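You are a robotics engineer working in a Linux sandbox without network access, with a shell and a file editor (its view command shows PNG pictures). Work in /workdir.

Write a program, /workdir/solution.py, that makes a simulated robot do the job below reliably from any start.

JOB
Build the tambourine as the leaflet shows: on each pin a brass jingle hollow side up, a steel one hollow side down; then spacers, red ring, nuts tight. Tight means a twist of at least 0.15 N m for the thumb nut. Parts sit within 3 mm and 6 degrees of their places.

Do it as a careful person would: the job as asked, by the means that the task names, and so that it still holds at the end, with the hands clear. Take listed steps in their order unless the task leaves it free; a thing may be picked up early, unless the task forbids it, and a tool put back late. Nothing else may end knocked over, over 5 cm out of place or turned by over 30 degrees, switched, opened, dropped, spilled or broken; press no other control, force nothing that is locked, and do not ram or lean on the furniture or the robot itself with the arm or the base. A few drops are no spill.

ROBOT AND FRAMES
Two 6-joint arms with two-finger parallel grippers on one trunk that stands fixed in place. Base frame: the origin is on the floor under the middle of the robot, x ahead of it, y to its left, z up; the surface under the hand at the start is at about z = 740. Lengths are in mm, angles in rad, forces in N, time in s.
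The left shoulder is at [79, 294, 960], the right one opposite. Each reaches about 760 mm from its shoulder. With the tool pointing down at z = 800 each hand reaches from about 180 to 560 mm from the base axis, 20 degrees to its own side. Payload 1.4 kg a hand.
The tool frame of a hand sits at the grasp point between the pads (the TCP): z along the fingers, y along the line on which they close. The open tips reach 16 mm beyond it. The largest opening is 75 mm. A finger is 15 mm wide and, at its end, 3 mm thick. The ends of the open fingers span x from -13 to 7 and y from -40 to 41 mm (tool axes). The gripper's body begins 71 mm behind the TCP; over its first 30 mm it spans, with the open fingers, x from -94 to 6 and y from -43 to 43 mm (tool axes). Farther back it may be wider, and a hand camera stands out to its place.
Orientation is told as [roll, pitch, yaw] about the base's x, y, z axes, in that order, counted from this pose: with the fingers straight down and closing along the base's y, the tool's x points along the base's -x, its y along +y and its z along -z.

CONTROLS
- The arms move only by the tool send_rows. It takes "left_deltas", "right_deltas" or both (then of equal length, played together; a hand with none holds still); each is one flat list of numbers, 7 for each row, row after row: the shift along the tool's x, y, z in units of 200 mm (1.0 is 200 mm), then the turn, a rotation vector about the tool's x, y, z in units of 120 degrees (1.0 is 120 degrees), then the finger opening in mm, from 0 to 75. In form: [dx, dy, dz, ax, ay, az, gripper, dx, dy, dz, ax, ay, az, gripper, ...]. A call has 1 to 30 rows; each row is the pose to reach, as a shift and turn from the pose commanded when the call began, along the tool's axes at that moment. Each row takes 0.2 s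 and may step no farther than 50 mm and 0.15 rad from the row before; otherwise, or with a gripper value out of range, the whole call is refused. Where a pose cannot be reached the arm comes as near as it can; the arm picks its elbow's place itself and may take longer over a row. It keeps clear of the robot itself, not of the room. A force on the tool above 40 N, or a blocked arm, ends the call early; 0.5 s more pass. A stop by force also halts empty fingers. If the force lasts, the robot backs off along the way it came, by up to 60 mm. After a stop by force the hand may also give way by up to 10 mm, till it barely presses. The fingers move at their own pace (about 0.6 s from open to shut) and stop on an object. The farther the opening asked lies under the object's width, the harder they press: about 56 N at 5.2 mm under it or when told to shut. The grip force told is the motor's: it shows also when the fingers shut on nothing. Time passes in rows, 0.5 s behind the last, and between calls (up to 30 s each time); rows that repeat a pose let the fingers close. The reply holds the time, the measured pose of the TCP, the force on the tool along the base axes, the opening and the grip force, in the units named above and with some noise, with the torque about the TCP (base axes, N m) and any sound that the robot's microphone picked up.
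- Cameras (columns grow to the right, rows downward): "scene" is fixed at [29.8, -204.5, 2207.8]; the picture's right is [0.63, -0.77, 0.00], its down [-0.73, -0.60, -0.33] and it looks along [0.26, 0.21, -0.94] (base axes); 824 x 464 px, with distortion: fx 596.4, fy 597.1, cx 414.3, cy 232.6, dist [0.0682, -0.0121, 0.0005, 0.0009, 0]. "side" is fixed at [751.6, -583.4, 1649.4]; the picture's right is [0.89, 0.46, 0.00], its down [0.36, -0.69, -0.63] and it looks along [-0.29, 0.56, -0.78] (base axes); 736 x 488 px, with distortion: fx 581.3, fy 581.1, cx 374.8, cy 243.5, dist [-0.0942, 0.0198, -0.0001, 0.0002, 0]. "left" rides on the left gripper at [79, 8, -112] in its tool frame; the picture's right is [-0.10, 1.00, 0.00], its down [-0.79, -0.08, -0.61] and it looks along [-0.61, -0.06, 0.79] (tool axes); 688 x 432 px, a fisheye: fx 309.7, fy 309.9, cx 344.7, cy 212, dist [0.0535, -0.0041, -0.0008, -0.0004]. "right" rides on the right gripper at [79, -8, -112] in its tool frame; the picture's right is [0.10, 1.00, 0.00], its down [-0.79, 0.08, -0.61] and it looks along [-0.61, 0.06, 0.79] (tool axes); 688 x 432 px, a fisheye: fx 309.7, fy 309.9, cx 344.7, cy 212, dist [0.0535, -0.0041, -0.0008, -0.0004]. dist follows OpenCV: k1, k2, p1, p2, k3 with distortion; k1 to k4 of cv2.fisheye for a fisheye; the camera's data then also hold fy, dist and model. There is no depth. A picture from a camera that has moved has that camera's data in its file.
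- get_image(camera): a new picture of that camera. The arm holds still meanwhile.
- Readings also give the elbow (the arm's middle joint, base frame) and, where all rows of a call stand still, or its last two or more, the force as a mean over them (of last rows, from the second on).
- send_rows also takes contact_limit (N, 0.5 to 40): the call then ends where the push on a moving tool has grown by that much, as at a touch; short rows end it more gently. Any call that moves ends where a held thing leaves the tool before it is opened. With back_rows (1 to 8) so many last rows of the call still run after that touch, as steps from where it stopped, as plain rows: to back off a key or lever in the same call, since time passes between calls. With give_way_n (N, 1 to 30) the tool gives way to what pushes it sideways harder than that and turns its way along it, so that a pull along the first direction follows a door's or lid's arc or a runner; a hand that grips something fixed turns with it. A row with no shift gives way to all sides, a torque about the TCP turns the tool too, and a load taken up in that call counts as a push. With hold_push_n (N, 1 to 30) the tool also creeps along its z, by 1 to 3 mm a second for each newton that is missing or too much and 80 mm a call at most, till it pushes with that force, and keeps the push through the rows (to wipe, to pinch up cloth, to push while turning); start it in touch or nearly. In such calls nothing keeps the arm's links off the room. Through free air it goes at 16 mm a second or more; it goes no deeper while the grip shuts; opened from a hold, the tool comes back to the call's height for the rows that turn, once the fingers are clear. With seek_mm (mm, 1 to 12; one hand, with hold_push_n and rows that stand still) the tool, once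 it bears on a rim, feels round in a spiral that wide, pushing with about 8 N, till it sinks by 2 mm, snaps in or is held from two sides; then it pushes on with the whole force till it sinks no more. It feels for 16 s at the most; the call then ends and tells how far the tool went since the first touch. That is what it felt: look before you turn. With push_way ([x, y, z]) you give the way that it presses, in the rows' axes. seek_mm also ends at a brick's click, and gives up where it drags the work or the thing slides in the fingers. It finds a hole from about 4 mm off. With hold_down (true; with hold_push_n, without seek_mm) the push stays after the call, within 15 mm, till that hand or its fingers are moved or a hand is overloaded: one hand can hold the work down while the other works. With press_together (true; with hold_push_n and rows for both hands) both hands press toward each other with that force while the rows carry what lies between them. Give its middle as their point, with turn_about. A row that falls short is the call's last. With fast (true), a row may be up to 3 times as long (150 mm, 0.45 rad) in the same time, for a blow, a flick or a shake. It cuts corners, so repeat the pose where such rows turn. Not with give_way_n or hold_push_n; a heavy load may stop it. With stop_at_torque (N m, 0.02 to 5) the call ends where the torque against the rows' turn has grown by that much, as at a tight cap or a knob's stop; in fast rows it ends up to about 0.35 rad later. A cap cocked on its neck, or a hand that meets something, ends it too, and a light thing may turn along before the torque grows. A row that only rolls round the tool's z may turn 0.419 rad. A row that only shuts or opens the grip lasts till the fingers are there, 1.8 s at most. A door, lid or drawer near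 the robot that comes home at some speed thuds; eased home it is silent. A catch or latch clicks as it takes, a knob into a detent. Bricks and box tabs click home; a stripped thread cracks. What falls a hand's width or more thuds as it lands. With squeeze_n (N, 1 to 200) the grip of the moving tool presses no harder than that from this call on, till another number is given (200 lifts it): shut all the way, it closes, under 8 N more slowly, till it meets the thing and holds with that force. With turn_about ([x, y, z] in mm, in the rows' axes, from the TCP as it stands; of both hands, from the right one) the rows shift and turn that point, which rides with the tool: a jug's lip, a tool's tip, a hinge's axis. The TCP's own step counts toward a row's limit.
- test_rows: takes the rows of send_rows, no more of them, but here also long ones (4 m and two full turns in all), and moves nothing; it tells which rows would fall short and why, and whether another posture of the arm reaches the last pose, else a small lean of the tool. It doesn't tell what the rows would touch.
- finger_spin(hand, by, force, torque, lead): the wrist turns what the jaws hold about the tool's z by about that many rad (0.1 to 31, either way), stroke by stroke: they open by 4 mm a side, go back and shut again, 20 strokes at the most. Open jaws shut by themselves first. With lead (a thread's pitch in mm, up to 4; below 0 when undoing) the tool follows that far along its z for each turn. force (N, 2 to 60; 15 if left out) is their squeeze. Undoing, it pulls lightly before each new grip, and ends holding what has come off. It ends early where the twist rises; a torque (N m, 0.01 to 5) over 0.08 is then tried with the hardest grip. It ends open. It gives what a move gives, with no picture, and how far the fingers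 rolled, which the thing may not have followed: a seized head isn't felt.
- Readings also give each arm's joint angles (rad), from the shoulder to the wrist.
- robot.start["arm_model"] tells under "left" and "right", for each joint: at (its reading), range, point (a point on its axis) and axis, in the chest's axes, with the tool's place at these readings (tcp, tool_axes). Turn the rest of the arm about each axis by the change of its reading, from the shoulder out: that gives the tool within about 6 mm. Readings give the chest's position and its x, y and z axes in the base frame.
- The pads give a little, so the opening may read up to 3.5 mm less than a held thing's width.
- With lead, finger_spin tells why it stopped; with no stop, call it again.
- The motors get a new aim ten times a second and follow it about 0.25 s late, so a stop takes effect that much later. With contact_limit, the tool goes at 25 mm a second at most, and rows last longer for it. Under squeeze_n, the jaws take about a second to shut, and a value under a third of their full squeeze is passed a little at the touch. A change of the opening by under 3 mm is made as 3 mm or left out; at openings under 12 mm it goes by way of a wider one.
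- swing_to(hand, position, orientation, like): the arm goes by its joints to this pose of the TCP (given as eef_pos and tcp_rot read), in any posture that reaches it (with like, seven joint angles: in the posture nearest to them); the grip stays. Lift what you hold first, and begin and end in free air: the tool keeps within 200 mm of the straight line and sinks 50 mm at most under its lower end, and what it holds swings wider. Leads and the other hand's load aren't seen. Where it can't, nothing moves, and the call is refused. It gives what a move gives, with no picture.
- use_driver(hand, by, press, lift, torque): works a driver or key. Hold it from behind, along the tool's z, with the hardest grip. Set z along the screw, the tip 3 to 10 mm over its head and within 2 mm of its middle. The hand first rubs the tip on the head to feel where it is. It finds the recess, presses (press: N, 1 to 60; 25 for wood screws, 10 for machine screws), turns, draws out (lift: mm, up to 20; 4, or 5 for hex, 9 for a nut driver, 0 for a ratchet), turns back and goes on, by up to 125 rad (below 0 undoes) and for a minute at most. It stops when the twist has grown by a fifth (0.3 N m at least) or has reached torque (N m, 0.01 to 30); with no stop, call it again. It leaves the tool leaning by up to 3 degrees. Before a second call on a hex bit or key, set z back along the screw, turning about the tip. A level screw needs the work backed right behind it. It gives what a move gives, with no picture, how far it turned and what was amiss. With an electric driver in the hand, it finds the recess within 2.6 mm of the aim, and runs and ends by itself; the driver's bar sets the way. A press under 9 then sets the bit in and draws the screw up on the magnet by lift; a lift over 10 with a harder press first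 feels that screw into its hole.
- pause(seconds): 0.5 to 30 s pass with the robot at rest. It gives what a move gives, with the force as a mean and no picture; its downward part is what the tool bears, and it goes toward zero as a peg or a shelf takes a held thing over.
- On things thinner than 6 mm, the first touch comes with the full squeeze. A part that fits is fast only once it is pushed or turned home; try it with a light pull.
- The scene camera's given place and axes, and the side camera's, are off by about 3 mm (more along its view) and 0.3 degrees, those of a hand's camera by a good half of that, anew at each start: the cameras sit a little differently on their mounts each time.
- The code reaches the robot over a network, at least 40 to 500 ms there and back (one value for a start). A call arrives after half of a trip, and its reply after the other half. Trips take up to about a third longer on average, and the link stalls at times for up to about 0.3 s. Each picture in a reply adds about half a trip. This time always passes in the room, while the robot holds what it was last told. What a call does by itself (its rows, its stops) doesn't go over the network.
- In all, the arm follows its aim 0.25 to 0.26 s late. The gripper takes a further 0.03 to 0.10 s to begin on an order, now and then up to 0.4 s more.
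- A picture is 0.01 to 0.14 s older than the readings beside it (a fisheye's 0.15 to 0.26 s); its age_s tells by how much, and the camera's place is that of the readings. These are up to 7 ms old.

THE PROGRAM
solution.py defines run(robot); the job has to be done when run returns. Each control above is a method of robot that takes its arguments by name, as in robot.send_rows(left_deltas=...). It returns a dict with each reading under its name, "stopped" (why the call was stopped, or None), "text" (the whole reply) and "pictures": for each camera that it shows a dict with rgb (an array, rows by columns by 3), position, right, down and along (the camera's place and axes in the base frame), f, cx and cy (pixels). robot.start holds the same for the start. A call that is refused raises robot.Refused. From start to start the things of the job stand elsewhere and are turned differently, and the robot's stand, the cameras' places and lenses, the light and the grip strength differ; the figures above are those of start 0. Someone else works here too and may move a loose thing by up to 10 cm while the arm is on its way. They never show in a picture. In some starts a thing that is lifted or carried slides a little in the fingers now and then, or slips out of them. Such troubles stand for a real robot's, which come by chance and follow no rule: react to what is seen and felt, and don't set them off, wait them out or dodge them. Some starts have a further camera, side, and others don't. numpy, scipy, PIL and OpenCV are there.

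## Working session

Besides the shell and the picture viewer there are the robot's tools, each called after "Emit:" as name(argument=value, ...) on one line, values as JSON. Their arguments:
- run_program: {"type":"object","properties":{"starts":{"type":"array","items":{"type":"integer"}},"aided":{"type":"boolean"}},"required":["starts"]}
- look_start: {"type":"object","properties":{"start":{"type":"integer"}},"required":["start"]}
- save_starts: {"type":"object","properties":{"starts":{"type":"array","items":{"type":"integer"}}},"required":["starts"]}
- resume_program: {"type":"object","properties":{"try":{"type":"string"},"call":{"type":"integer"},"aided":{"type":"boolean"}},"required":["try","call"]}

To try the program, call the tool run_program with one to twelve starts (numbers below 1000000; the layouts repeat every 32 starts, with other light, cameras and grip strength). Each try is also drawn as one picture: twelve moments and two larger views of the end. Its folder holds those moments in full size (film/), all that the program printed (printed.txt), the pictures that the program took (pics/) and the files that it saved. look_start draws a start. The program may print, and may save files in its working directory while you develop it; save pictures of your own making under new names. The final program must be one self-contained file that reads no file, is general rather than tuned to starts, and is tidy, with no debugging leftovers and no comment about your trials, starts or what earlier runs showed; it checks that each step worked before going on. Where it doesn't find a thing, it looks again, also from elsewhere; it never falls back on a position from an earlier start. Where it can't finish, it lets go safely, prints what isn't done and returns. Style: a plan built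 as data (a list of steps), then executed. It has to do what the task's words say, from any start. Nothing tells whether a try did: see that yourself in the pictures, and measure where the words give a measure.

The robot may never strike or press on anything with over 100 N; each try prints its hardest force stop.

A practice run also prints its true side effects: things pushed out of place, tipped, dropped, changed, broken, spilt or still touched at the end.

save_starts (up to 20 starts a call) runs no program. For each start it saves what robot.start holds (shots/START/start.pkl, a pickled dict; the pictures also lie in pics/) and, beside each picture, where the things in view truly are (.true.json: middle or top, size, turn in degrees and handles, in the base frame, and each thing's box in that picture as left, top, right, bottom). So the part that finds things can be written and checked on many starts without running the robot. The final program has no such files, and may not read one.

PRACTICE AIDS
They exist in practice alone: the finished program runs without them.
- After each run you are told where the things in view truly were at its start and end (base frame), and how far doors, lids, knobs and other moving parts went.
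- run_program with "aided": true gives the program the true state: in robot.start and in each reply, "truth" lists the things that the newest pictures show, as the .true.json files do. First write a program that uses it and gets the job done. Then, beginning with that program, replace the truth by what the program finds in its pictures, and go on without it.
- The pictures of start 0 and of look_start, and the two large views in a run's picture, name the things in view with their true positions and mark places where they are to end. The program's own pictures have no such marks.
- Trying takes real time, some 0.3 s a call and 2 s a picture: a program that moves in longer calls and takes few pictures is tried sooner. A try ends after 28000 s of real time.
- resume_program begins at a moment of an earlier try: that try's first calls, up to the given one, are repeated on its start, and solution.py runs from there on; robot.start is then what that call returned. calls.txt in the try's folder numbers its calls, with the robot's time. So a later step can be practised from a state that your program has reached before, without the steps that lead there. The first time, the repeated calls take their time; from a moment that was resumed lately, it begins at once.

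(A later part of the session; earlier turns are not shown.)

```bash
cd /workdir && wc -l src/*.py dev/*.py && cat build.sh && cat src/10_geometry.py src/15_parts.py src/20_view.py
```

```text
   113 src/10_geometry.py
    27 src/15_parts.py
    75 src/20_view.py
    63 src/25_spot.py
   285 src/30_fit.py
   310 src/40_arm.py
   216 src/50_bench.py
   281 src/60_job.py
   206 src/70_rings.py
    32 dev/base.py
    24 dev/c1.py
    29 dev/c2.py
    29 dev/c3.py
    10 dev/crop.py
    25 dev/e1.py
    27 dev/e2.py
    25 dev/e3.py
    28 dev/e4.py
    17 dev/e5.py
    14 dev/e6.py
    31 dev/f1.py
    28 dev/f2.py
    28 dev/f3.py
    27 dev/f4.py
    12 dev/f5.py
    63 dev/fit0.py
    14 dev/g1.py
    35 dev/kin.py
    35 dev/lib.py
    13 dev/mont.py
   164 dev/old_arm.py
     9 dev/plot.py
     8 dev/pp.py
    24 dev/r1.py
    17 dev/r2.py
     7 dev/s1.py
    19 dev/s2.py
    14 dev/s3.py
     4 dev/st.py
    25 dev/t1.py
    18 dev/t10.py
    13 dev/t11.py
    36 dev/t12.py
    26 dev/t2.py
    47 dev/t3.py
    23 dev/t4.py
    16 dev/t5.py
     8 dev/t6.py
    25 dev/t7.py
    16 dev/t8.py
    11 dev/t9.py
    22 dev/vis0.py
    66 dev/x1.py
    55 dev/x2.py
    16 dev/x3.py
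    70 dev/x4.py
    15 dev/x5.py
    55 dev/xc.py
  2951 total
#!/bin/sh
cd /workdir; cat src/*.py "$@" > solution.py; python -m py_compile solution.py
import itertools
from collections import namedtuple

import cv2
import numpy as np
from scipy.optimize import least_squares
from scipy.spatial.transform import Rotation

# ---------------------------------------------------------------------------------------- geometry

UP = np.array([0.0, 0.0, 1.0])
FINGERS_DOWN = np.diag([-1.0, 1.0, -1.0])
norm = np.linalg.norm


class Trouble(Exception):
    """A step did not come out as it should."""


def turn(vector):
    """Rotation matrix of a rotation vector."""
    return cv2.Rodrigues(np.asarray(vector, float))[0]


def turn_of(matrix):
    """Rotation vector of a rotation matrix."""
    return Rotation.from_matrix(matrix).as_rotvec()


def attitude(heading, lean):
    """Tool axes with the fingers leaning from straight down toward the heading."""
    return turn(heading * UP) @ turn([0, -lean, 0]) @ FINGERS_DOWN


def ray(angle):
    """Level unit vector(s) at the given angle(s)."""
    angle = np.asarray(angle, float)
    return np.stack([np.cos(angle), np.sin(angle), 0 * angle], -1)


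def bearing(vector):
    return np.arctan2(vector[1], vector[0])


def wrap(angle, period=2 * np.pi):
    return (angle + period / 2) % period - period / 2


def at_height(point, z):
    return np.array([point[0], point[1], z], float)


def gap(a, b):
    """Level distance between two points."""
    return float(np.hypot(a[0] - b[0], a[1] - b[1]))


class Chain:
    """Kinematics of one arm, from the robot's own model of it."""

    USED = [0, 1, 3, 4, 5, 6]
    WEIGHT = np.array([1, 1, 1, 200, 200, 200.0])

    def __init__(self, model, chest):
        self.rest, self.range, points, axes = (
            np.array(model[key], float)[self.USED] for key in ("at", "range", "point", "axis"))
        self.points = points + chest
        self.axes = axes / norm(axes, axis=1)[:, None]
        self.tcp = np.array(model["tcp"]) + chest
        self.tool = Rotation.from_matrix(np.array(model["tool_axes"]).T).as_matrix()

    def frames(self, q):
        """Tool position and axes, and each joint's point and axis."""
        R, t = np.eye(3), np.zeros(3)
        points, axes = np.empty((6, 3)), np.empty((6, 3))
        for i in range(6):
            points[i], axes[i] = R @ self.points[i] + t, R @ self.axes[i]
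            R = R @ turn(self.axes[i] * (q[i] - self.rest[i]))
            t = points[i] - R @ self.points[i]
        return R @ self.tcp + t, R @ self.tool, points, axes

    def pose(self, q):
        return self.frames(q)[:2]

    def load(self, q):
        """Roughly the torque (N m) that the arm's own weight puts on each joint."""
        p, R, points, axes = self.frames(q)
        torque = np.zeros(6)
        for place, joints in ((points[2], 2), (points[3], 3), (p - 120 * R[:, 2], 6)):
            arms = place - points[:joints]
            torque[:joints] += (arms[:, 0] * axes[:joints, 1] - arms[:, 1] * axes[:joints, 0]) / 100
        return torque

    def jacobian(self, q, point=np.zeros(3)):
        """Position and axes at a point that rides with the tool, and their rates per joint."""
        p, R, points, axes = self.frames(q)
        p = p + R @ point
        return p, R, np.vstack([np.cross(axes, p - points).T, axes.T])

    def solve(self, p, R, q, margin=0.0):
        """Joint angles near q for the pose, and the miss that is left (mm)."""
        q, last = np.array(q, float), np.inf
        for count in range(40):
            here, axes, rates = self.jacobian(q)
            error = np.r_[p - here, turn_of(R @ axes.T)] * self.WEIGHT
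            miss = norm(error)
            if miss < 0.01 or (count > 8 and last - miss < 0.002 * miss):
                break
            rates = rates * self.WEIGHT[:, None]
            step = np.linalg.solve(rates.T @ rates + 25 * np.eye(6), rates.T @ error)
            step *= min(1, 0.5 / np.abs(step).max())
            q, last = np.clip(q + step, self.range[:, 0] + margin, self.range[:, 1] - margin), miss
        return q, miss


# ------------------------------------------------------------------------------- the parts (in mm)

TABLE = 740.0
WORKTOP = 165.0, 850.0, 720.0  # nearest and farthest x, and widest y, at which parts are looked for
BOARD = 10.0  # thickness of the board on which the jingles are kept
CROSSING = 850.0  # height at which a hand passes over everything
RING_OUT, RING_IN, RING_HEIGHT, BOLT_CIRCLE = 98.0, 76.0, 10.0, 87.0
STUD_RADIUS, STUD_TOP = 3.0, 47.0
PIN_RADIUS, PIN_TOP = 1.5, 33.5
POST_STEP = 2 * np.pi / 9
STUDS, PINS = (0, 3, 6), (1, 2, 4, 5, 7, 8)
RED_SEAT = 26.0
JINGLE_HOLE = 2.4

# A round part's origin is the middle of the wall that the fingers hold. Its wall is twice `half` high and
# the lower mouth of its hole lies `mouth` above the origin. The origin lies `stored` above the table where
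# the part is kept, `fallen` above it on the bare mat, and `seat` above it in the tambourine.
Part = namedtuple("Part", "radius half mouth stored fallen seat tip")
PARTS = {
    "brass jingle": Part(22.5, 0.9, -4.1, 22.1, 4.1, 16.2, PIN_TOP),
    "steel jingle": Part(22.5, 0.9, 2.6, 18.9, 0.9, 18.2, PIN_TOP),
    "spacer": Part(8.0, 8.0, -8.0, 8.0, 8.0, 18.0, STUD_TOP),
    "nut": Part(11.0, 7.0, -7.0, 7.0, 7.0, 43.0, STUD_TOP),
}
EYES = {"brass jingle": -3.7, "steel jingle": 4.0}  # height above the origin at which the hole shows


# ---------------------------------------------------------------------------------------- pictures

def sample(image, pixels):
    """Interpolated image values at an array (rows, columns, 2) of pixel positions."""
    pixels = pixels.astype(np.float32)
    return cv2.remap(image, pixels[..., 0], pixels[..., 1], cv2.INTER_LINEAR)


class View:
    """A picture with its camera's lens and place."""

    def __init__(self, picture):
        self.image = picture["rgb"].astype(np.float32)
        self.focal = np.array([picture["f"], picture["fy"]])
        self.middle = np.array([picture["cx"], picture["cy"]])
        self.dist = np.array(picture["dist"])
        self.fisheye = picture["model"] == "fisheye"
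        self.p = np.array(picture["position"], float)
        self.R = Rotation.from_matrix(np.array([picture[k] for k in ("right", "down", "along")]).T).as_matrix()
        self.free = np.zeros(self.image.shape[:2], np.float32)
        self.free[3:-3, 3:-3] = 1
        if self.fisheye:
            rows, columns = np.indices(self.free.shape)
            self.free[np.hypot(columns - self.middle[0], rows - self.middle[1]) > 335] = 0
        smooth = np.log(cv2.GaussianBlur(self.image, (0, 0), 0.8) + 6)
        green = smooth[..., 1] - smooth[..., 0]
        greens = green[(green > 0.17) & (self.free > 0)]
        self.matness = green / (np.median(greens) if greens.size > 500 else 0.35)

    def pixels(self, points):
        """Where points of the base frame lie in the picture."""
        X, k = (points - self.p) @ self.R, self.dist
        if self.fisheye:
            r = np.hypot(X[..., 0], X[..., 1]) + 1e-9
            t = np.minimum(np.arctan2(r, X[..., 2]), 1.8)
            scale = t * np.polyval([*k[3::-1], 1], t * t) / r
            return X[..., :2] * scale[..., None] * self.focal + self.middle
        x, y = X[..., 0] / X[..., 2], X[..., 1] / X[..., 2]
        r2 = np.minimum(x * x + y * y, 1.5)
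        scale = np.polyval([k[4], k[1], k[0], 1], r2)
        return np.stack([x * scale + 2 * k[2] * x * y + k[3] * (r2 + 2 * x * x),
                         y * scale + 2 * k[3] * x * y + k[2] * (r2 + 2 * y * y)], -1) * self.focal + self.middle

    def cover(self, mask, corners, margin):
        """Blank out in the mask what a convex body with these corners hides."""
        pairs = (corners[:, None] + corners[None]) / 2
        hull = cv2.convexHull(np.round(self.pixels(pairs.reshape(-1, 3))).astype(np.int32))
        cv2.fillConvexPoly(mask, hull, 0)
        cv2.polylines(mask, [hull], True, 0, 2 * margin + 1)


def gripper_bodies(opening):
    """Corners (tool frame) of the convex parts of the gripper: two fingers and the rail."""
    half = opening / 2
    finger = np.array([[x, half + y, z] for x, y, z in (
        (7, 0, 17), (7, 3, 17), (-5, 0, 17), (-5, 3, 17), (8, 0, -62), (8, 25, -62), (8, 22, -48),
        (-72, 0, -62), (-72, 25, -62))], float)
    wide = max(half + 25, 45)
    rail = np.array([[x, y, z] for x in (-94, 8) for y in (-wide, wide) for z in (-65, -100)], float)
    return [finger, finger * [1, -1, 1], rail]


def plan_view(view, layer, centre, z, half, step):
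    """A layer of the picture drawn onto the level plane z: values, their visibility, and the points."""
    grid = np.arange(-half, half + 1e-6, step)
    points = np.stack(np.broadcast_arrays(centre[0] + grid[:, None], centre[1] + grid[None], z), -1)
    pixels = view.pixels(points)
    return sample(layer, pixels), sample(view.free, pixels), points


def radii(half, step):
    grid = np.arange(-half, half + 1e-6, step)
    return np.hypot(grid[:, None], grid[None])
```

```bash
cd /workdir && cat src/40_arm.py
```

```text
# -------------------------------------------------------------------------------------------- arms

SHOULDER, WRIST, FINE = np.array([0, 1, 0, 0, 0, 0]), np.array([0, 0, 0, 0, 1, 1]), [1, 4, 5]


class Arm:
    """One arm. Poses are true ones: the joints' readings are put right by what the camera has shown."""

    FRICTION = np.array([0.009, 0.022, 0.013, 0.012, 0.013, 0.011])
    FLEX = np.array([0, 1.2, 2, 12, 10, 0]) / 1000
    RUN_UP = np.array([0.020, 0.050, 0.040, 0.040, 0.030, 0.030])

    def __init__(self, robot, side):
        start = robot.start
        self.robot, self.side = robot, side
        self.chain = Chain(start["arm_model"][side], np.array(start["chest position"]))
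        self.shoulder = self.chain.points[0]
        self.zero, self.flex = -self.FLEX * self.chain.load(self.chain.rest), self.FLEX
        self.take(start)
        self.aim, self.grip, self.adrift = self.q.copy(), 75.0, True
        view, (p, R) = View(start["pictures"][side]), self.chain.pose(self.q)
        self.told_mount = self.mount = R.T @ (view.p - p), R.T @ view.R
        self.lags, self.sightings, self.held = [], [], None
        self.lens = view
        view.p, view.R = self.mount
        for body in gripper_bodies(45):
            view.cover(view.free, body, 5)

    def take(self, reply):
        """Note a reply's readings. The tool's place is read more finely than the joints, and refines them."""
        q = np.array(reply[self.side + "_joint angles"])[Chain.USED]
        p, _, rates = self.chain.jacobian(q)
        rates = rates[:3]
        self.q = q + rates.T @ np.linalg.solve(rates @ rates.T + 1e3 * np.eye(3), reply[self.side + "_eef_pos"] - p)
        self.opening = reply[self.side + "_opening"]
        self.force = np.array(reply[self.side + "_force"])
        CLOCK[0] = reply["clock"]  # DEV
        return reply

    def true(self, q):
        """The joints' true angles at these readings: their zeros are off, and they bend under the arm's weight."""
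        return q + self.zero + self.flex * self.chain.load(q)

    def pose(self, q=None):
        return self.chain.pose(self.true(self.q if q is None else q))

    def rates(self, q, local=np.zeros(3)):
        """How far a point of the tool moves for each radian of each joint."""
        return self.chain.jacobian(self.true(q), local)[2][:3]

    def point(self, local, q=None):
        p, R = self.pose(q)
        return p + local @ R.T

    def joints_for(self, p, R, near=None, margin=0.03):
        """Readings at which the tool truly has this pose, or None if it is out of reach."""
        if near is None:
            facing = bearing(p - self.shoulder) - bearing(self.chain.points[3] - self.shoulder)
            near = np.array([self.chain.rest[0] + wrap(facing) * self.chain.axes[0, 2], 0.6, 1.7, 1.0, 1.57, 0])
        true, miss = self.chain.solve(p, R, self.true(near), -0.1)
        q = 2 * true - self.true(true)
        q += true - self.true(q)
        inside = (q > self.chain.range[:, 0] + margin).all() and (q < self.chain.range[:, 1] - margin).all()
        return q if miss < 0.5 and inside else None

    def at_ease(self, p, R, margin):
        """Readings for a pose from which the hand can also go straight up and a little outward, or None."""
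        q = self.joints_for(p, R, margin=margin)
        beyond = p + 25 * UP + 22 * ray(bearing(p - self.shoulder))
        return q if q is not None and self.joints_for(beyond, R, q) is not None else None

    def lag(self, q, way):
        """How far each joint stays behind its aim after turning this way; with no way, its sag."""
        sides = []
        for sign in (1, -1):
            total, weight = 0.03 * sign * self.FRICTION, np.full(6, 0.03)
            for age, (where, ways, lag) in enumerate(self.lags[::-1]):
                share = (ways == sign) * 0.95 ** age * (np.exp(-norm(where[1:5] - q[1:5]) / 0.12) + 0.02)
                total, weight = total + share * lag, weight + share
            sides.append(total / weight)
        return np.where(way > 0, sides[0], np.where(way < 0, sides[1], (sides[0] + sides[1]) / 2))

    def play(self, aims, grip=None, **options):
        """Send joint aims as rows. Steps too long for one row are split."""
        self.grip = self.grip if grip is None else float(np.clip(grip, 0, 75))
        low, high = self.chain.range.T
        rows, last = [], self.aim
        for aim in np.clip(aims, low + 0.003, high - 0.003):
            (p0, R0), (p1, R1) = self.chain.pose(last), self.chain.pose(aim)
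            parts = int(max(norm(p1 - p0) / 46, norm(turn_of(R0.T @ R1)) / 0.143)) + 1
            rows += [last + (aim - last) * k / parts for k in range(1, parts + 1)]
            last = aim
        while rows:
            count = len(rows) if len(rows) <= 30 else min(30, len(rows) - 16)
            (p0, R0), deltas = self.chain.pose(self.aim), []
            for aim in rows[:count]:
                p, R = self.chain.pose(aim)
                deltas += [*(R0.T @ (p - p0) / 200), *(turn_of(R0.T @ R) / np.radians(120)), self.grip]
            reply = self.take(self.robot.send_rows(**{self.side + "_deltas": [float(d) for d in deltas]}, **options))
            self.aim, rows = aim, rows[count:]
            if reply["stopped"] or "out of reach" in reply["text"] or "hold_push_n" in options:
                self.aim, self.adrift = self.q.copy(), True
                say("ADRIFT", self.side, reply["stopped"], repr(reply["text"][-300:]))  # DEV
                if reply["stopped"] and not {"contact_limit", "stop_at_torque"} & set(options):
                    raise Trouble(f"the {self.side} hand stopped: {reply['stopped']}")
                break
        return reply

    def anchor(self):
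        """In free air, make the commanded pose known again after a call that left it unknown."""
        if self.adrift:
            self.aim = self.q.copy()
            p, R = self.chain.pose(self.aim)
            self.take(self.robot.swing_to(
                hand=self.side, position=p.tolist(), like=np.insert(self.aim, 2, 0).tolist(),
                orientation=Rotation.from_matrix(R @ FINGERS_DOWN).as_euler("xyz").tolist()))
            self.adrift = False

    def follow(self, path, grip=None, settle=4, **options):
        """Run along joint waypoints, leading each joint by its friction; then ease the leads off."""
        path = np.array([self.q, *path])
        steps, goal = np.diff(path, axis=0), path[-1]
        forth, back, sag = (self.lag(goal, np.full(6, way)) for way in (1, -1, 0))
        way, aims = np.zeros(6), []
        for index, step in enumerate(steps):
            ahead = path[min(index + 3, len(steps))] - path[index]
            way = np.where((np.abs(ahead) > 0.002) & (ahead * step > 0), np.sign(step), way)
            aims.append(path[index + 1] + np.where(way > 0, forth, np.where(way < 0, back, sag)))
        self.way, self.lead = way, aims[-1]
        return self.play(aims + ([aims[-1]] * settle + [goal + sag] if settle else []), grip, **options)

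    def line(self, p, R, step, start=None):
        """Joint waypoints along the straight line to a pose."""
        q = self.q if start is None else start
        p0, R0 = self.pose(q)
        swing = turn_of(R0.T @ R)
        count = int(max(norm(p - p0) / step, norm(swing) / 0.12)) + 1
        path = []
        for k in range(1, count + 1):
            q = self.joints_for(p0 + (p - p0) * k / count, R0 @ turn(swing * k / count), q, 0)
            if q is None:
                raise Trouble(f"the {self.side} hand cannot reach {np.round(p)}")
            path.append(q)
        return path

    def upward(self, q, by, step=35.0):
        """Joint waypoints straight up; where the arm is at its stretch, the shoulder alone lifts the hand."""
        count, path = int(by / step) + 1, []
        for _ in range(count):
            p, R = self.pose(q)
            straight = self.joints_for(p + by / count * UP, R, q)
            if straight is None or norm(straight - q) > 0.4:
                straight = q + SHOULDER * by / count / self.rates(q)[2, 1]
            q = straight
            path.append(q)
        return path

    def move(self, p, R, step=35.0, **options):
        """Go straight to a pose."""
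        return self.follow(self.line(p, R, step), **options)

    def rise(self, by, step=35.0, **options):
        return self.follow(self.upward(self.q, by, step), **{"settle": 0, **options})

    def route(self, goal):
        """Joint waypoints that rise clear of the parts, cross over and come down on the goal."""
        if self.adrift:
            if self.pose()[0][2] < CROSSING - 30:
                self.rise(CROSSING - 20 - self.pose()[0][2])
            self.anchor()
        (p0, R0), (p1, R1) = self.pose(), self.pose(goal)
        if gap(p0, p1) < 30 and norm(turn_of(R0.T @ R1)) < 0.3 and p0[2] > p1[2] - 10:
            return [self.q + (goal - self.q) * k / 2 for k in (1, 2)]
        up = self.upward(self.q, CROSSING - p0[2], 40) if p0[2] < CROSSING - 10 else [self.q]
        down = self.upward(goal, CROSSING - p1[2], 30)[::-1] if p1[2] < CROSSING - 10 else []
        start, end = up[-1], (down + [goal])[0]
        count = int(max(norm(p1 - p0) / 40, np.abs(end - start).max() / 0.125)) + 1
        return up + [start + (end - start) * k / count for k in range(1, count)] + down + [goal]

    def reach(self, p, R):
        goal = self.joints_for(p, R)
        if goal is None:
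            raise Trouble(f"the {self.side} hand cannot reach {np.round(p)}")
        return goal

    def travel(self, p, R, **options):
        """Go to a pose over the top of everything."""
        return self.follow(self.route(self.reach(p, R)), **options)

    def approach(self, p, R, drop=25.0, learn=True, **options):
        """Come down on a pose slowly, every joint after a run-up of its own, so that its lag is known."""
        goal = self.reach(p, R)
        rates = self.rates(goal)
        back = self.upward(goal, drop)[-1] - goal
        signs = np.where(np.abs(back) > self.RUN_UP / 2, np.sign(back), 0)
        ways = [np.where(signs, signs, way) for way in itertools.product((1, -1), repeat=6)]
        back = min((way * np.maximum(np.abs(back), self.RUN_UP) for way in ways),
                   key=lambda back: norm(rates @ back - drop * UP))
        reply = self.follow(self.route(goal + back) + [goal + back * k / 7 for k in range(7, -1, -1)], **options)
        if learn and not self.adrift:
            self.lags = self.lags[-40:] + [(goal, self.way, self.lead - self.q)]
        say("  approach", self.side, (self.q - goal) * 1000, self.pose()[0] - p)  # DEV
        return reply

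    def swing_onto(self, local, target, joints=FINE):
        """Joint angles that bring points of the tool nearest to their targets by these joints alone."""
        q, points = self.q.copy(), np.atleast_2d(local)
        weight = np.tile([1, 1, 0.3], len(points))
        for _ in range(4):
            rates = np.vstack([self.rates(q, point)[:, joints] for point in points])
            q[joints] += np.linalg.lstsq(rates * weight[:, None], (target - self.point(local, q)).ravel() * weight,
                                         rcond=None)[0]
        return q

    def shift(self, change, rows=1, hold=4, relax=True):
        """Turn some joints by so much and leave the others at rest in the middle of their friction."""
        rest = self.q + self.lag(self.q, 0 * change)
        rest = np.clip(self.aim, rest - 0.4 * self.FRICTION, rest + 0.4 * self.FRICTION)
        led = np.where(change, self.q + self.lag(self.q, np.sign(change)), rest)
        aims = [led + change * k / rows for k in range(1, rows + 1)] + [led + change] * hold
        return self.play(aims + [np.where(change, self.q + change + self.lag(self.q, 0 * change), rest)] * relax)

    def line_up(self, local, target):
        """Turn the wrist till the shoulder's arc leads points of the tool through their targets."""
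        for slack in (0.3, 0.45, 0.6, 0.8):
            change = (self.swing_onto(local, target) - self.q) * WRIST
            rates = np.array([self.rates(self.q, point) for point in np.atleast_2d(local)])
            misses = rates @ change
            if norm(misses - rates[..., 1] * misses[:, 2].mean() / rates[:, 2, 1].mean(), axis=1).max() < slack:
                break
            change *= np.abs(change) * norm(rates, axis=1).max(0) > 0.2
            before = self.q  # DEV
            self.shift(change)
            say("      nudge", change[4:] * 1000, (self.q - before) * 1000)  # DEV

    def dip(self, local, height, relax=False):
        """Bring a point of the tool to this height by the shoulder alone; what stops it is pressed lightly."""
        by = height - self.point(local)[2]
        return self.shift(SHOULDER * by / self.rates(self.q, local)[2, 1], int(abs(by) / 6) + 1, 2, relax)

    def set_grip(self, opening, rows=5, **options):
        return self.play([self.aim] * rows, opening, **options)

    def look(self):
        """A picture from the hand, with the camera's true place and the gripper blanked out."""
        reply = self.robot.get_image(camera=self.side)
        view = View(reply["pictures"][self.side])
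        view.truth, view.told = reply.get("truth"), (view.p, view.R)  # DEV
        view.q = self.q
        view.tool = p, R = self.pose()
        view.p, view.R = p + R @ self.mount[0], R @ self.mount[1]
        for body in gripper_bodies(self.opening):
            view.cover(view.free, body @ R.T + p, 5)
        return view

    def would_see(self, points, p, R):
        """Which of the points the camera shows past the gripper with the tool at this pose."""
        return sample(self.lens.free, self.lens.pixels((points - p) @ R)[None])[0] > 0.5

    def crowding(self, q, opening, obstacles):
        """How deep (mm) the hand would come into the room's bounds or into upright cylinders (x, y, radius, top)."""
        p, R, joints, _ = self.chain.frames(self.true(q))
        half, wide = opening / 2, max(opening / 2 + 25, 45)
        side = [(7, half, 17), (-5, half + 3, 17), (7, half + 7, 0), (-20, half + 7, 0), (7, half + 14, -25),
                (-41, half + 14, -25), (8, wide, -63), (-94, wide, -63), (93, 22, -103)]
        body = np.vstack([side, np.multiply(side, [1, -1, 1])]) @ R.T + p
        x, y, z = np.vstack([body, joints[3] + [45, 45, 0], joints[4] + [35, 35, 0], joints[4] - [35, 0, 0]]).T
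        depth = [TABLE + 5 - z[[8, 17]], (200 - x) * (z > 800) * (np.abs(y) < 430),
                 0.2 * (y - 600), 0.2 * (x - 725 - 0.5 * (z - TABLE))]
        for ox, oy, radius, top in obstacles:
            depth.append(np.minimum(radius + 7 - np.hypot(x - ox, y - oy), top + 5 - z))
        return sum(max(0.0, part.max()) for part in depth)

    def calibrate(self, landmarks):
        """Fit the joints' zeros and bending and the camera's mount to the sightings of flat-lying rings.

        landmarks maps a name to (Pose, spread of its place in mm); the refined poses are returned.
        """
        names = [name for name in landmarks if any(name == sighting[0] for sighting in self.sightings)]
        slack = np.diag([0.0015, 0.0015, 0.004, 0.8, 0.8, 0.4]) ** 2
        whiten = [np.linalg.cholesky(np.linalg.inv(np.linalg.inv(pose.weight + 1e-4 * np.eye(6)) + slack)).T
                  for _, _, pose in self.sightings]
        loads = [self.chain.load(view.q) for _, view, _ in self.sightings]
        spread = np.r_[[0.03] * 6, 0.35 * self.FLEX, [1.2] * 3, [0.003] * 3,
                       np.ravel([[landmarks[name][1]] * 2 + [0.1] for name in names])]

        def unpack(x):
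            v = x * spread
            flex = self.FLEX + v[6:12]
            mount = self.told_mount[0] + v[12:15], turn(v[15:18]) @ self.told_mount[1]
            places = {n: Pose(landmarks[n][0].t + [*m[:2], 0], turn(m[2] * UP) @ landmarks[n][0].R)
                      for n, m in zip(names, v[18:].reshape(-1, 3))}
            return v[:6] - 0.5 * flex * np.mean(loads, axis=0), flex, mount, places

        def misses(x):
            zero, flex, mount, places = unpack(x)
            out = [x]
            for (name, view, pose), white, load in zip(self.sightings, whiten, loads):
                p, R = self.chain.pose(view.q + zero + flex * load)
                into = view.R @ (R @ mount[1]).T
                t = view.p + into @ (places[name].t - p - R @ mount[0])
                out.append(white @ np.r_[turn_of(into @ places[name].R @ pose.R.T), t - pose.t])
            return np.concatenate(out)

        solution = least_squares(misses, np.zeros(len(spread)), loss="soft_l1", f_scale=2, max_nfev=15)
        self.zero, self.flex, self.mount, places = unpack(solution.x)
        self.residual = solution.fun[len(spread):].reshape(-1, 6)  # DEV
        return places
```

```bash
cd /workdir && cat src/25_spot.py src/30_fit.py
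```

```text
# ------------------------------------------------------------------------- spotting things roughly

def ramp(value, none, full):
    return np.clip((value - none) / (full - none), 0, 1).astype(np.float32)


def colours(view):
    """How much each pixel looks like each material, from 0 to 1."""
    smooth = np.log(cv2.GaussianBlur(view.image, (0, 0), 0.6) + 6)
    yellow, level, matness = smooth[..., 1] - smooth[..., 2], smooth[..., 1], view.matness
    mat = ramp(matness, 0.4, 0.7) * ramp(matness, 2.2, 1.6)
    wide = max(view.image.shape) / 30
    level = level - cv2.GaussianBlur(level * mat + 1e-3 * np.median(level), (0, 0), wide) / cv2.GaussianBlur(
        mat + 1e-3, (0, 0), wide)
    plain = ramp(matness, 0.75, 0.45) * ramp(matness, -0.7, -0.35) * ramp(yellow, 0.45, 0.3)
    red = ramp(matness, -1.0, -2.0) * ramp(yellow, 1.0, 0.7)
    brass = ramp(yellow, 0.65, 0.95) * ramp(matness, 0.3, 0)
    wood = ramp(matness, 0.1, -0.25) * ramp(yellow, 0.25, 0.38) * (1 - brass) * (1 - red)
    return {"mat": mat, "red": red, "brass": brass, "ground": np.maximum(mat, wood),
            "dark": ramp(level, -0.5, -0.85) * (1 - red) * (1 - brass), "pale": plain * ramp(level, -0.75, -0.45),
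            "dull": np.maximum(plain * ramp(level, 0.1, -0.3), ramp(level, -0.7, -1.0) * (1 - red) * (1 - brass))}


# kind: height seen, its colour and radii, the colour and radii of its surroundings
LOOKS = {
    "pin ring": (8, "dull", (79, 95), "mat", (50, 70)),
    "red ring": (8, "red", (79, 95), "mat", (50, 70)),
    "brass jingle": (21, "brass", (5, 19), "ground", (29, 39)),
    "steel jingle": (21, "pale", (5, 19), "ground", (29, 39)),
    "spacer": (9, "pale", (0, 7), "mat", (17, 25)),
    "nut": (8, "dark", (0, 9), "mat", (20, 28)),
}


def spot(view, kind, centre, reach, least=0.4):
    """Places within reach of the centre where the picture shows such a thing, the likeliest first."""
    height, colour, core, ground, around = LOOKS[kind]
    step = 4.0 if "ring" in kind else 2.0
    if not hasattr(view, "colours"):
        view.colours = colours(view)
    size = np.ceil(max(core[1], around[1]) / step) * step
    layers = np.dstack([view.colours[colour], view.colours[ground]])
    layers, free, points = plan_view(view, layers, centre, TABLE + height, reach + size, step)
    score, r = 1.0, radii(size, step)
    for index, (inner, outer) in enumerate((core, around)):
        kernel = (r >= inner) & (r <= outer)
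        kernel = (kernel / kernel.sum()).astype(np.float32)
        seen = cv2.filter2D(free, -1, kernel, borderType=cv2.BORDER_CONSTANT)
        share = cv2.filter2D(layers[..., index] * free, -1, kernel, borderType=cv2.BORDER_CONSTANT) / np.maximum(
            seen, 0.25 if "ring" in kind else 0.6)
        score = score * (share if index == 0 else np.clip(share, 0, 1) ** (4 if ground == "mat" else 2))
    score = cv2.GaussianBlur(score * (norm(points[..., :2] - centre[:2], axis=2) < reach), (0, 0), 1)
    score *= (points[..., 0] > WORKTOP[0]) & (points[..., 0] < WORKTOP[1]) & (np.abs(points[..., 1]) < WORKTOP[2])
    places = []
    while score.max() > least:
        best = points[np.unravel_index(score.argmax(), score.shape)]
        near = norm(points - best, axis=2)
        weights = np.clip(score - 0.7 * score.max(), 0, None) * (near < 10)
        places.append((at_height((points * weights[..., None]).sum((0, 1)) / weights.sum(), TABLE), score.max()))
        score[near < 1.2 * core[1] + 10] = 0
    return places


# ------------------------------------------------------------------------ fitting outlines to edges

class Pose:
    """Place and axes of a part (origin on its axis, z along it), and how well a picture bears it out."""

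    def __init__(self, t, R=np.eye(3), share=0.0, count=0, weight=None):
        self.t, self.R = np.array(t, float), R
        self.share, self.count, self.weight = share, count, weight

    def place(self, points):
        return points @ self.R.T + self.t

    def post(self, index, z):
        """Point at height z on one of the nine posts or holes of a ring."""
        return self.place(BOLT_CIRCLE * ray(index * POST_STEP) + z * UP)

    @property
    def yaw(self):
        return bearing(self.R[:, 0])


def wall_outline(eye, radius, low, high, facing=1, count=120, bevel=0.5):
    """Outline of a round wall seen from the eye: points, their tangents, outward directions, weights.

    Where the wall itself is in view its foot bounds it. A wall that mirrors the mat shows no foot
    (low is None): there the top edge serves, for the rough fit alone.
    """
    out = ray(np.arange(count) * 2 * np.pi / count)
    points = radius * out + high * UP
    sight = eye - points
    slope = np.arctan2(-facing * (sight * out).sum(1), sight[:, 2])
    top = slope > 0
    corner = bevel * (facing * out * (1 - np.cos(slope))[:, None] + UP * (1 - np.sin(slope))[:, None])
    points = np.where(top[:, None], points - corner, points if low is None else radius * out + low * UP)
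    return points, np.cross(UP, out), facing * out, np.where(top, 1.0, 0.0 if low is None else 0.3)


def join(*outlines):
    return tuple(np.concatenate(column) for column in zip(*outlines))


def ring_outline(low=None, top=RING_HEIGHT, hidden=()):
    """Outline of a ring, less what lies behind the level discs (middle, radius) in `hidden`."""
    def outline(eye):
        edges = join(wall_outline(eye, RING_OUT, low, top, 1, 240), wall_outline(eye, RING_IN, low, top, -1, 190))
        points, shown = edges[0], np.ones(len(edges[0]), bool)
        for middle, radius in hidden:
            passing = points + (eye - points) * ((middle[2] - points[:, 2]) / (eye[2] - points[:, 2]))[:, None]
            shown &= norm(passing - middle, axis=1) > radius
        return tuple(column[shown] for column in edges)

    return outline


def black_edge(inside, outside, inside_matness, outside_matness):
    return (outside_matness > 0.55) & (inside_matness < 0.7 * outside_matness) & (inside_matness > -0.6)


def red_edge(inside, outside, inside_matness, outside_matness):
    return (inside_matness < -1.2) & (outside_matness > 0.4 * inside_matness)


def find_edges(view, points, along, outward, reach, test):
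    """Search across the outline, reach pixels each way, for the edge that passes the colour test."""
    start = view.pixels(points)
    tangent = view.pixels(points + 0.5 * along) - start
    tangent /= norm(tangent, axis=1)[:, None] + 1e-9
    normal = tangent[:, ::-1] * [1, -1]
    normal *= np.sign((normal * (view.pixels(points + 0.5 * outward) - start)).sum(1))[:, None]
    offsets = np.arange(-reach - 3, reach + 3.01, 0.5)
    line = start[:, None] + normal[:, None] * offsets[:, None]
    colour = sum(sample(view.image, line + k * tangent[:, None]) for k in (-1, 0, 1)) / 3
    matness, free = sample(view.matness, line), sample(view.free, line) > 0.99
    x = np.arange(-5, 6) / 2
    slope = (x * np.exp(-x * x / 1.5)).astype(np.float32)
    change = cv2.filter2D(colour, -1, slope[None] / slope[slope > 0].sum())
    if test is steel_edge:  # steel mirrors light and dark, so only the change of hue tells its edge
        change = 2 * (change - change.mean(2, keepdims=True))
    strength = norm(change, axis=2)
    inside, outside = np.s_[:, 1:-11], np.s_[:, 11:-1]
    middle, before, after = strength[:, 6:-6], strength[:, 5:-7], strength[:, 7:-5]
    seen = free[inside] & free[outside]
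    good = seen & (middle >= before) & (middle >= after) & (middle > 8) & test(
        colour[inside], colour[outside], matness[inside], matness[outside])
    score = good * middle / (1 + (offsets[6:-6] / (reach + 1)) ** 2)
    best = np.arange(len(start)), score.argmax(1)
    shift = offsets[6:-6][best[1]] + 0.25 * (before[best] - after[best]) / np.minimum(
        before[best] - 2 * middle[best] + after[best], -1e-6)
    return start + normal * shift[:, None], normal, good[best], seen[:, seen.shape[1] // 2]


def adjust(view, points, pixels, normals, weights, pose, prior, spread, scale):
    """Move the pose so that its points lie on the measured edges, held to the prior by its spread."""
    R, t = pose.R, pose.t
    for _ in range(5):
        arms = points @ R.T
        here = view.pixels(arms + t)
        misses = ((here - pixels) * normals).sum(1)
        rates = np.stack([((view.pixels(arms + t + 0.1 * e) - here) * normals).sum(1) / 0.1
                          for e in np.eye(3)], 1)
        rates = np.hstack([np.cross(arms, rates), rates])
        w = weights / (1 + (misses / scale) ** 2) / (2 * scale) ** 2
        weight = rates.T @ (rates * w[:, None])
        away = np.r_[turn_of(R @ prior.R.T), t - prior.t]
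        step = -np.linalg.solve(weight + np.diag(spread ** -2.0), rates.T @ (w * misses) + away / spread ** 2)
        R, t = turn(step[:3]) @ R, t + step[3:]
    return Pose(t, R, weight=weight), misses


def fit(view, outline, test, prior, spread, reaches, start=None, extra=None):
    """Fit a part's outline to the picture with narrowing searches. spread: three in rad, three in mm."""
    pose, spread = start or prior, np.array(spread, float)
    for reach in reaches:
        points, along, outward, weights = outline((view.p - pose.t) @ pose.R)
        pixels, normals, found, seen = find_edges(
            view, pose.place(points), along @ pose.R.T, outward @ pose.R.T, reach, test)
        if found.sum() < 6:
            return Pose(prior.t, prior.R)
        marks = points[found], pixels[found], normals[found], np.maximum(weights[found], 0.3 * (reach > 5))
        if extra and reach < 3:
            marks = join(marks, *extra(view, pose))
        pose, misses = adjust(view, *marks, pose, prior, spread, max(0.35, reach / 5))
    close = np.abs(misses[:found.sum()]) < 1.0
    pose.count = int((close & (weights[found] > 0)).sum())
    pose.share = (weights[found] * close).sum() / max(weights[seen | found].sum(), 1)
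    return pose


def post_profile(view, pose, index, reach, bare=14.0):
    """How well a post of the pin ring shows at sideways offsets (mm) from its expected place."""
    radius, heights = (STUD_RADIUS, np.linspace(37, 45, 9)) if index in STUDS else (
        PIN_RADIUS, np.arange(bare, 31.1))
    axis = np.array([pose.post(index, z) for z in heights])
    side = np.cross(pose.R[:, 2], axis[0] - view.p)
    side /= norm(side)
    offsets = np.arange(-reach - 5, reach + 5.01, 0.125)
    line = view.pixels(axis[:, None] + side * offsets[:, None])
    rows = sample(view.free, line).min(1) > 0.99
    if rows.sum() < 7 or norm(line[0, 0] - line[-1, 0]) < 0.3 * np.ptp(heights):
        return None
    x = np.arange(-8, 9) / 8
    slope = (x * np.exp(-x * x / 0.18)).astype(np.float32)
    edges = np.sqrt(norm(cv2.filter2D(sample(view.image, line[rows]), -1, slope[None]), axis=2)).mean(0)
    n = round(8 * radius)
    score = np.roll(edges, n) + np.roll(edges, -n) - 0.7 * (np.roll(edges, n + 8) + np.roll(edges, -n - 8))
    return offsets[40:-40], score[40:-40], heights[rows].mean(), side


def post_marks(view, pose, posts=range(9), bare=14.0):
    """The posts' sideways places in the picture, as marks for the fit."""
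    marks = []
    for index in posts:
        profile = post_profile(view, pose, index, 1.8, bare)
        if profile and 0 < profile[1].argmax() < len(profile[0]) - 1 and profile[1].max() > 4:
            offsets, score, z, side = profile
            point = pose.post(index, z) + side * offsets[score.argmax()]
            pixel = view.pixels(point)
            upward = view.pixels(point + pose.R[:, 2]) - pixel
            marks.append(([BOLT_CIRCLE * ray(index * POST_STEP) + z * UP], [pixel],
                          [upward[::-1] * [1, -1] / norm(upward)], [4.0]))
    return marks


def turn_to_posts(view, pose, posts=range(9), bare=14.0):
    """The pose turned about its axis till its posts lie on those in the picture, and how well they show."""
    best, fine = (0.0, 0.0), np.radians(np.arange(-5, 5.01, 0.2))
    for coarse in np.radians(np.arange(-60, 60, 10)):
        trial, total = Pose(pose.t, pose.R @ turn(coarse * UP)), 0 * fine
        for index in posts:
            profile = post_profile(view, trial, index, 8, bare)
            if profile:
                offsets, score, _, side = profile
                shifts = BOLT_CIRCLE * fine * (trial.R @ ray(index * POST_STEP + np.pi / 2) @ side)
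                total += np.interp(shifts, offsets, score) * (1.5 if index in STUDS else 1)
        best = max(best, (total.max(), coarse + fine[total.argmax()]))
    return Pose(pose.t, pose.R @ turn(best[1] * UP)), best[0]


def hole_patch(view, pose, index, top):
    """How dark the red ring's face is round one of its holes, and the points of that patch."""
    grid = np.arange(-6.5, 6.6, 0.5)
    local = np.stack(np.broadcast_arrays(grid[:, None], grid[None], 0), -1)
    points = pose.post(index, top) + local @ pose.R.T
    pixels, r = view.pixels(points), norm(local, axis=2)
    if sample(view.free, pixels).min() < 0.99:
        return None
    colour = sample(view.image, pixels)
    red = colour[..., 0] - colour[..., 1]
    face = np.median(red[r > 5.5])
    return (np.clip(1 - red / face, 0, 1) * (r < 6.5), points) if face > 15 else None


def hole_marks(view, pose, holes=range(9), top=RING_HEIGHT):
    """The middles of the red ring's holes in the picture, as marks for the fit."""
    marks = []
    for index in holes:
        patch = hole_patch(view, pose, index, top)
        weights = np.clip(patch[0] - 0.35, 0, 0.3) if patch else np.zeros(1)
        if weights.sum() > 8:
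            pixel = view.pixels((patch[1] * weights[..., None]).sum((0, 1)) / weights.sum())
            marks.append(([BOLT_CIRCLE * ray(index * POST_STEP) + top * UP] * 2, [pixel] * 2, np.eye(2), [4.0] * 2))
    return marks


def turn_to_holes(view, pose):
    """The red ring's pose turned till its holes lie on those in the picture, and how surely the wide ones do."""
    angles = np.arange(720) * np.pi / 360
    pixels = view.pixels(pose.place(np.array([r * ray(angles) + RING_HEIGHT * UP for r in (85, 86, 87, 88, 89)])))
    colour = sample(view.image, pixels).mean(0)
    red = colour[:, 0] - colour[:, 1]
    face = np.median([np.roll(red, shift) for shift in range(-14, 15, 2)], axis=0)
    dark = (1 - red / np.maximum(face, 10)) * (sample(view.free, pixels).min(0) > 0.99) * (face > 15)
    folded = dark.reshape(9, 80).sum(0)
    phase = sum(np.roll(folded, shift) for shift in range(-3, 4)).argmax() * np.pi / 360
    pose = Pose(pose.t, pose.R @ turn(phase * UP))
    patches = {index: hole_patch(view, pose, index, RING_HEIGHT) for index in range(9)}
    areas = {index: (patch[0] > 0.5).sum() / 4 for index, patch in patches.items() if patch}
    means = [np.mean([area for index, area in areas.items() if index % 3 == k] or [0]) for k in range(3)]
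    say("holes", np.round(list(areas.values())), list(areas))  # DEV
    return (Pose(pose.t, pose.R @ turn(np.argmax(means) * POST_STEP * UP)),
            max(means) / max(np.median(means), 1) if min(means) > 5 else 0.0)


def part_outline(kind):
    """Outline of a small round part: the edges of its wall, and the wall's flanks where it is tall."""
    part = PARTS[kind]

    def outline(eye):
        points, along, outward, _ = wall_outline(
            eye, part.radius, -part.half, part.half, count=int(40 + 3.5 * part.radius), bevel=0)
        mirroring = (kind == "steel jingle") & (outward @ eye - part.radius > 0.25 * norm(eye))
        edges = points, along, outward, np.where(mirroring, 0.0, 1.0)
        if part.half < 3 or norm(eye[:2]) < 3 * part.radius:
            return edges
        out = np.repeat(ray(bearing(eye) + np.arccos(part.radius / norm(eye[:2])) * np.array([1, -1])), 6, axis=0)
        heights = np.tile(np.linspace(-0.7, 0.7, 6), 2)[:, None] * part.half
        return join(edges, (part.radius * out + heights * UP, 0 * out + UP, out, np.ones(12)))

    return outline


def eye_marks(view, pose, height, reach=2.0):
    """The middle of a jingle's hole in the picture, as a mark for the fit."""
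    step, size = 0.25, 4.0
    grid = np.arange(-reach - size, reach + size + 1e-6, step)
    points = pose.place(np.stack(np.broadcast_arrays(grid[:, None], grid[None], height), -1))
    pixels = view.pixels(points)
    if sample(view.free, pixels).min() < 0.99:
        return []
    colour, r = np.log(sample(view.image, pixels) + 20), radii(size, step)
    inner, outer = (r < JINGLE_HOLE - 0.3), (r > JINGLE_HOLE + 0.3) & (r < size)
    kernel = (inner / inner.sum() - outer / outer.sum()).astype(np.float32)
    n = round(size / step)
    score = norm(cv2.filter2D(colour, -1, kernel), axis=2)[n:-n, n:-n]
    weights = np.clip(score - 0.8 * score.max(), 0, None)
    if score.max() < 0.15 or weights[1:-1, 1:-1].sum() < 0.97 * weights.sum():
        return []
    pixel = view.pixels((points[n:-n, n:-n] * weights[..., None]).sum((0, 1)) / weights.sum())
    return [([height * UP] * 2, [pixel] * 2, np.eye(2), [10.0] * 2)]


def yellowness(colour):
    return np.log((colour[..., 1] + 6) / (colour[..., 2] + 6))


def brass_edge(inside, outside, inside_matness, outside_matness):
    return (yellowness(inside) > 0.3) & (yellowness(inside) > yellowness(outside) + 0.12) & (inside_matness < 0.5)


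def steel_edge(inside, outside, inside_matness, outside_matness):
    plain = (yellowness(inside) < 0.45) & (inside_matness > -0.6) & (inside_matness < 0.8)
    return plain & (np.ptp(outside, axis=-1) > np.ptp(inside, axis=-1) + 6)


def spacer_edge(inside, outside, inside_matness, outside_matness):
    return (inside[..., 0] > 1.1 * outside[..., 0]) & (np.abs(inside_matness) < 0.9)


def nut_edge(inside, outside, inside_matness, outside_matness):
    return inside.max(-1) < 0.65 * outside.max(-1)


EDGES = {"brass jingle": brass_edge, "steel jingle": steel_edge, "spacer": spacer_edge, "nut": nut_edge}
```

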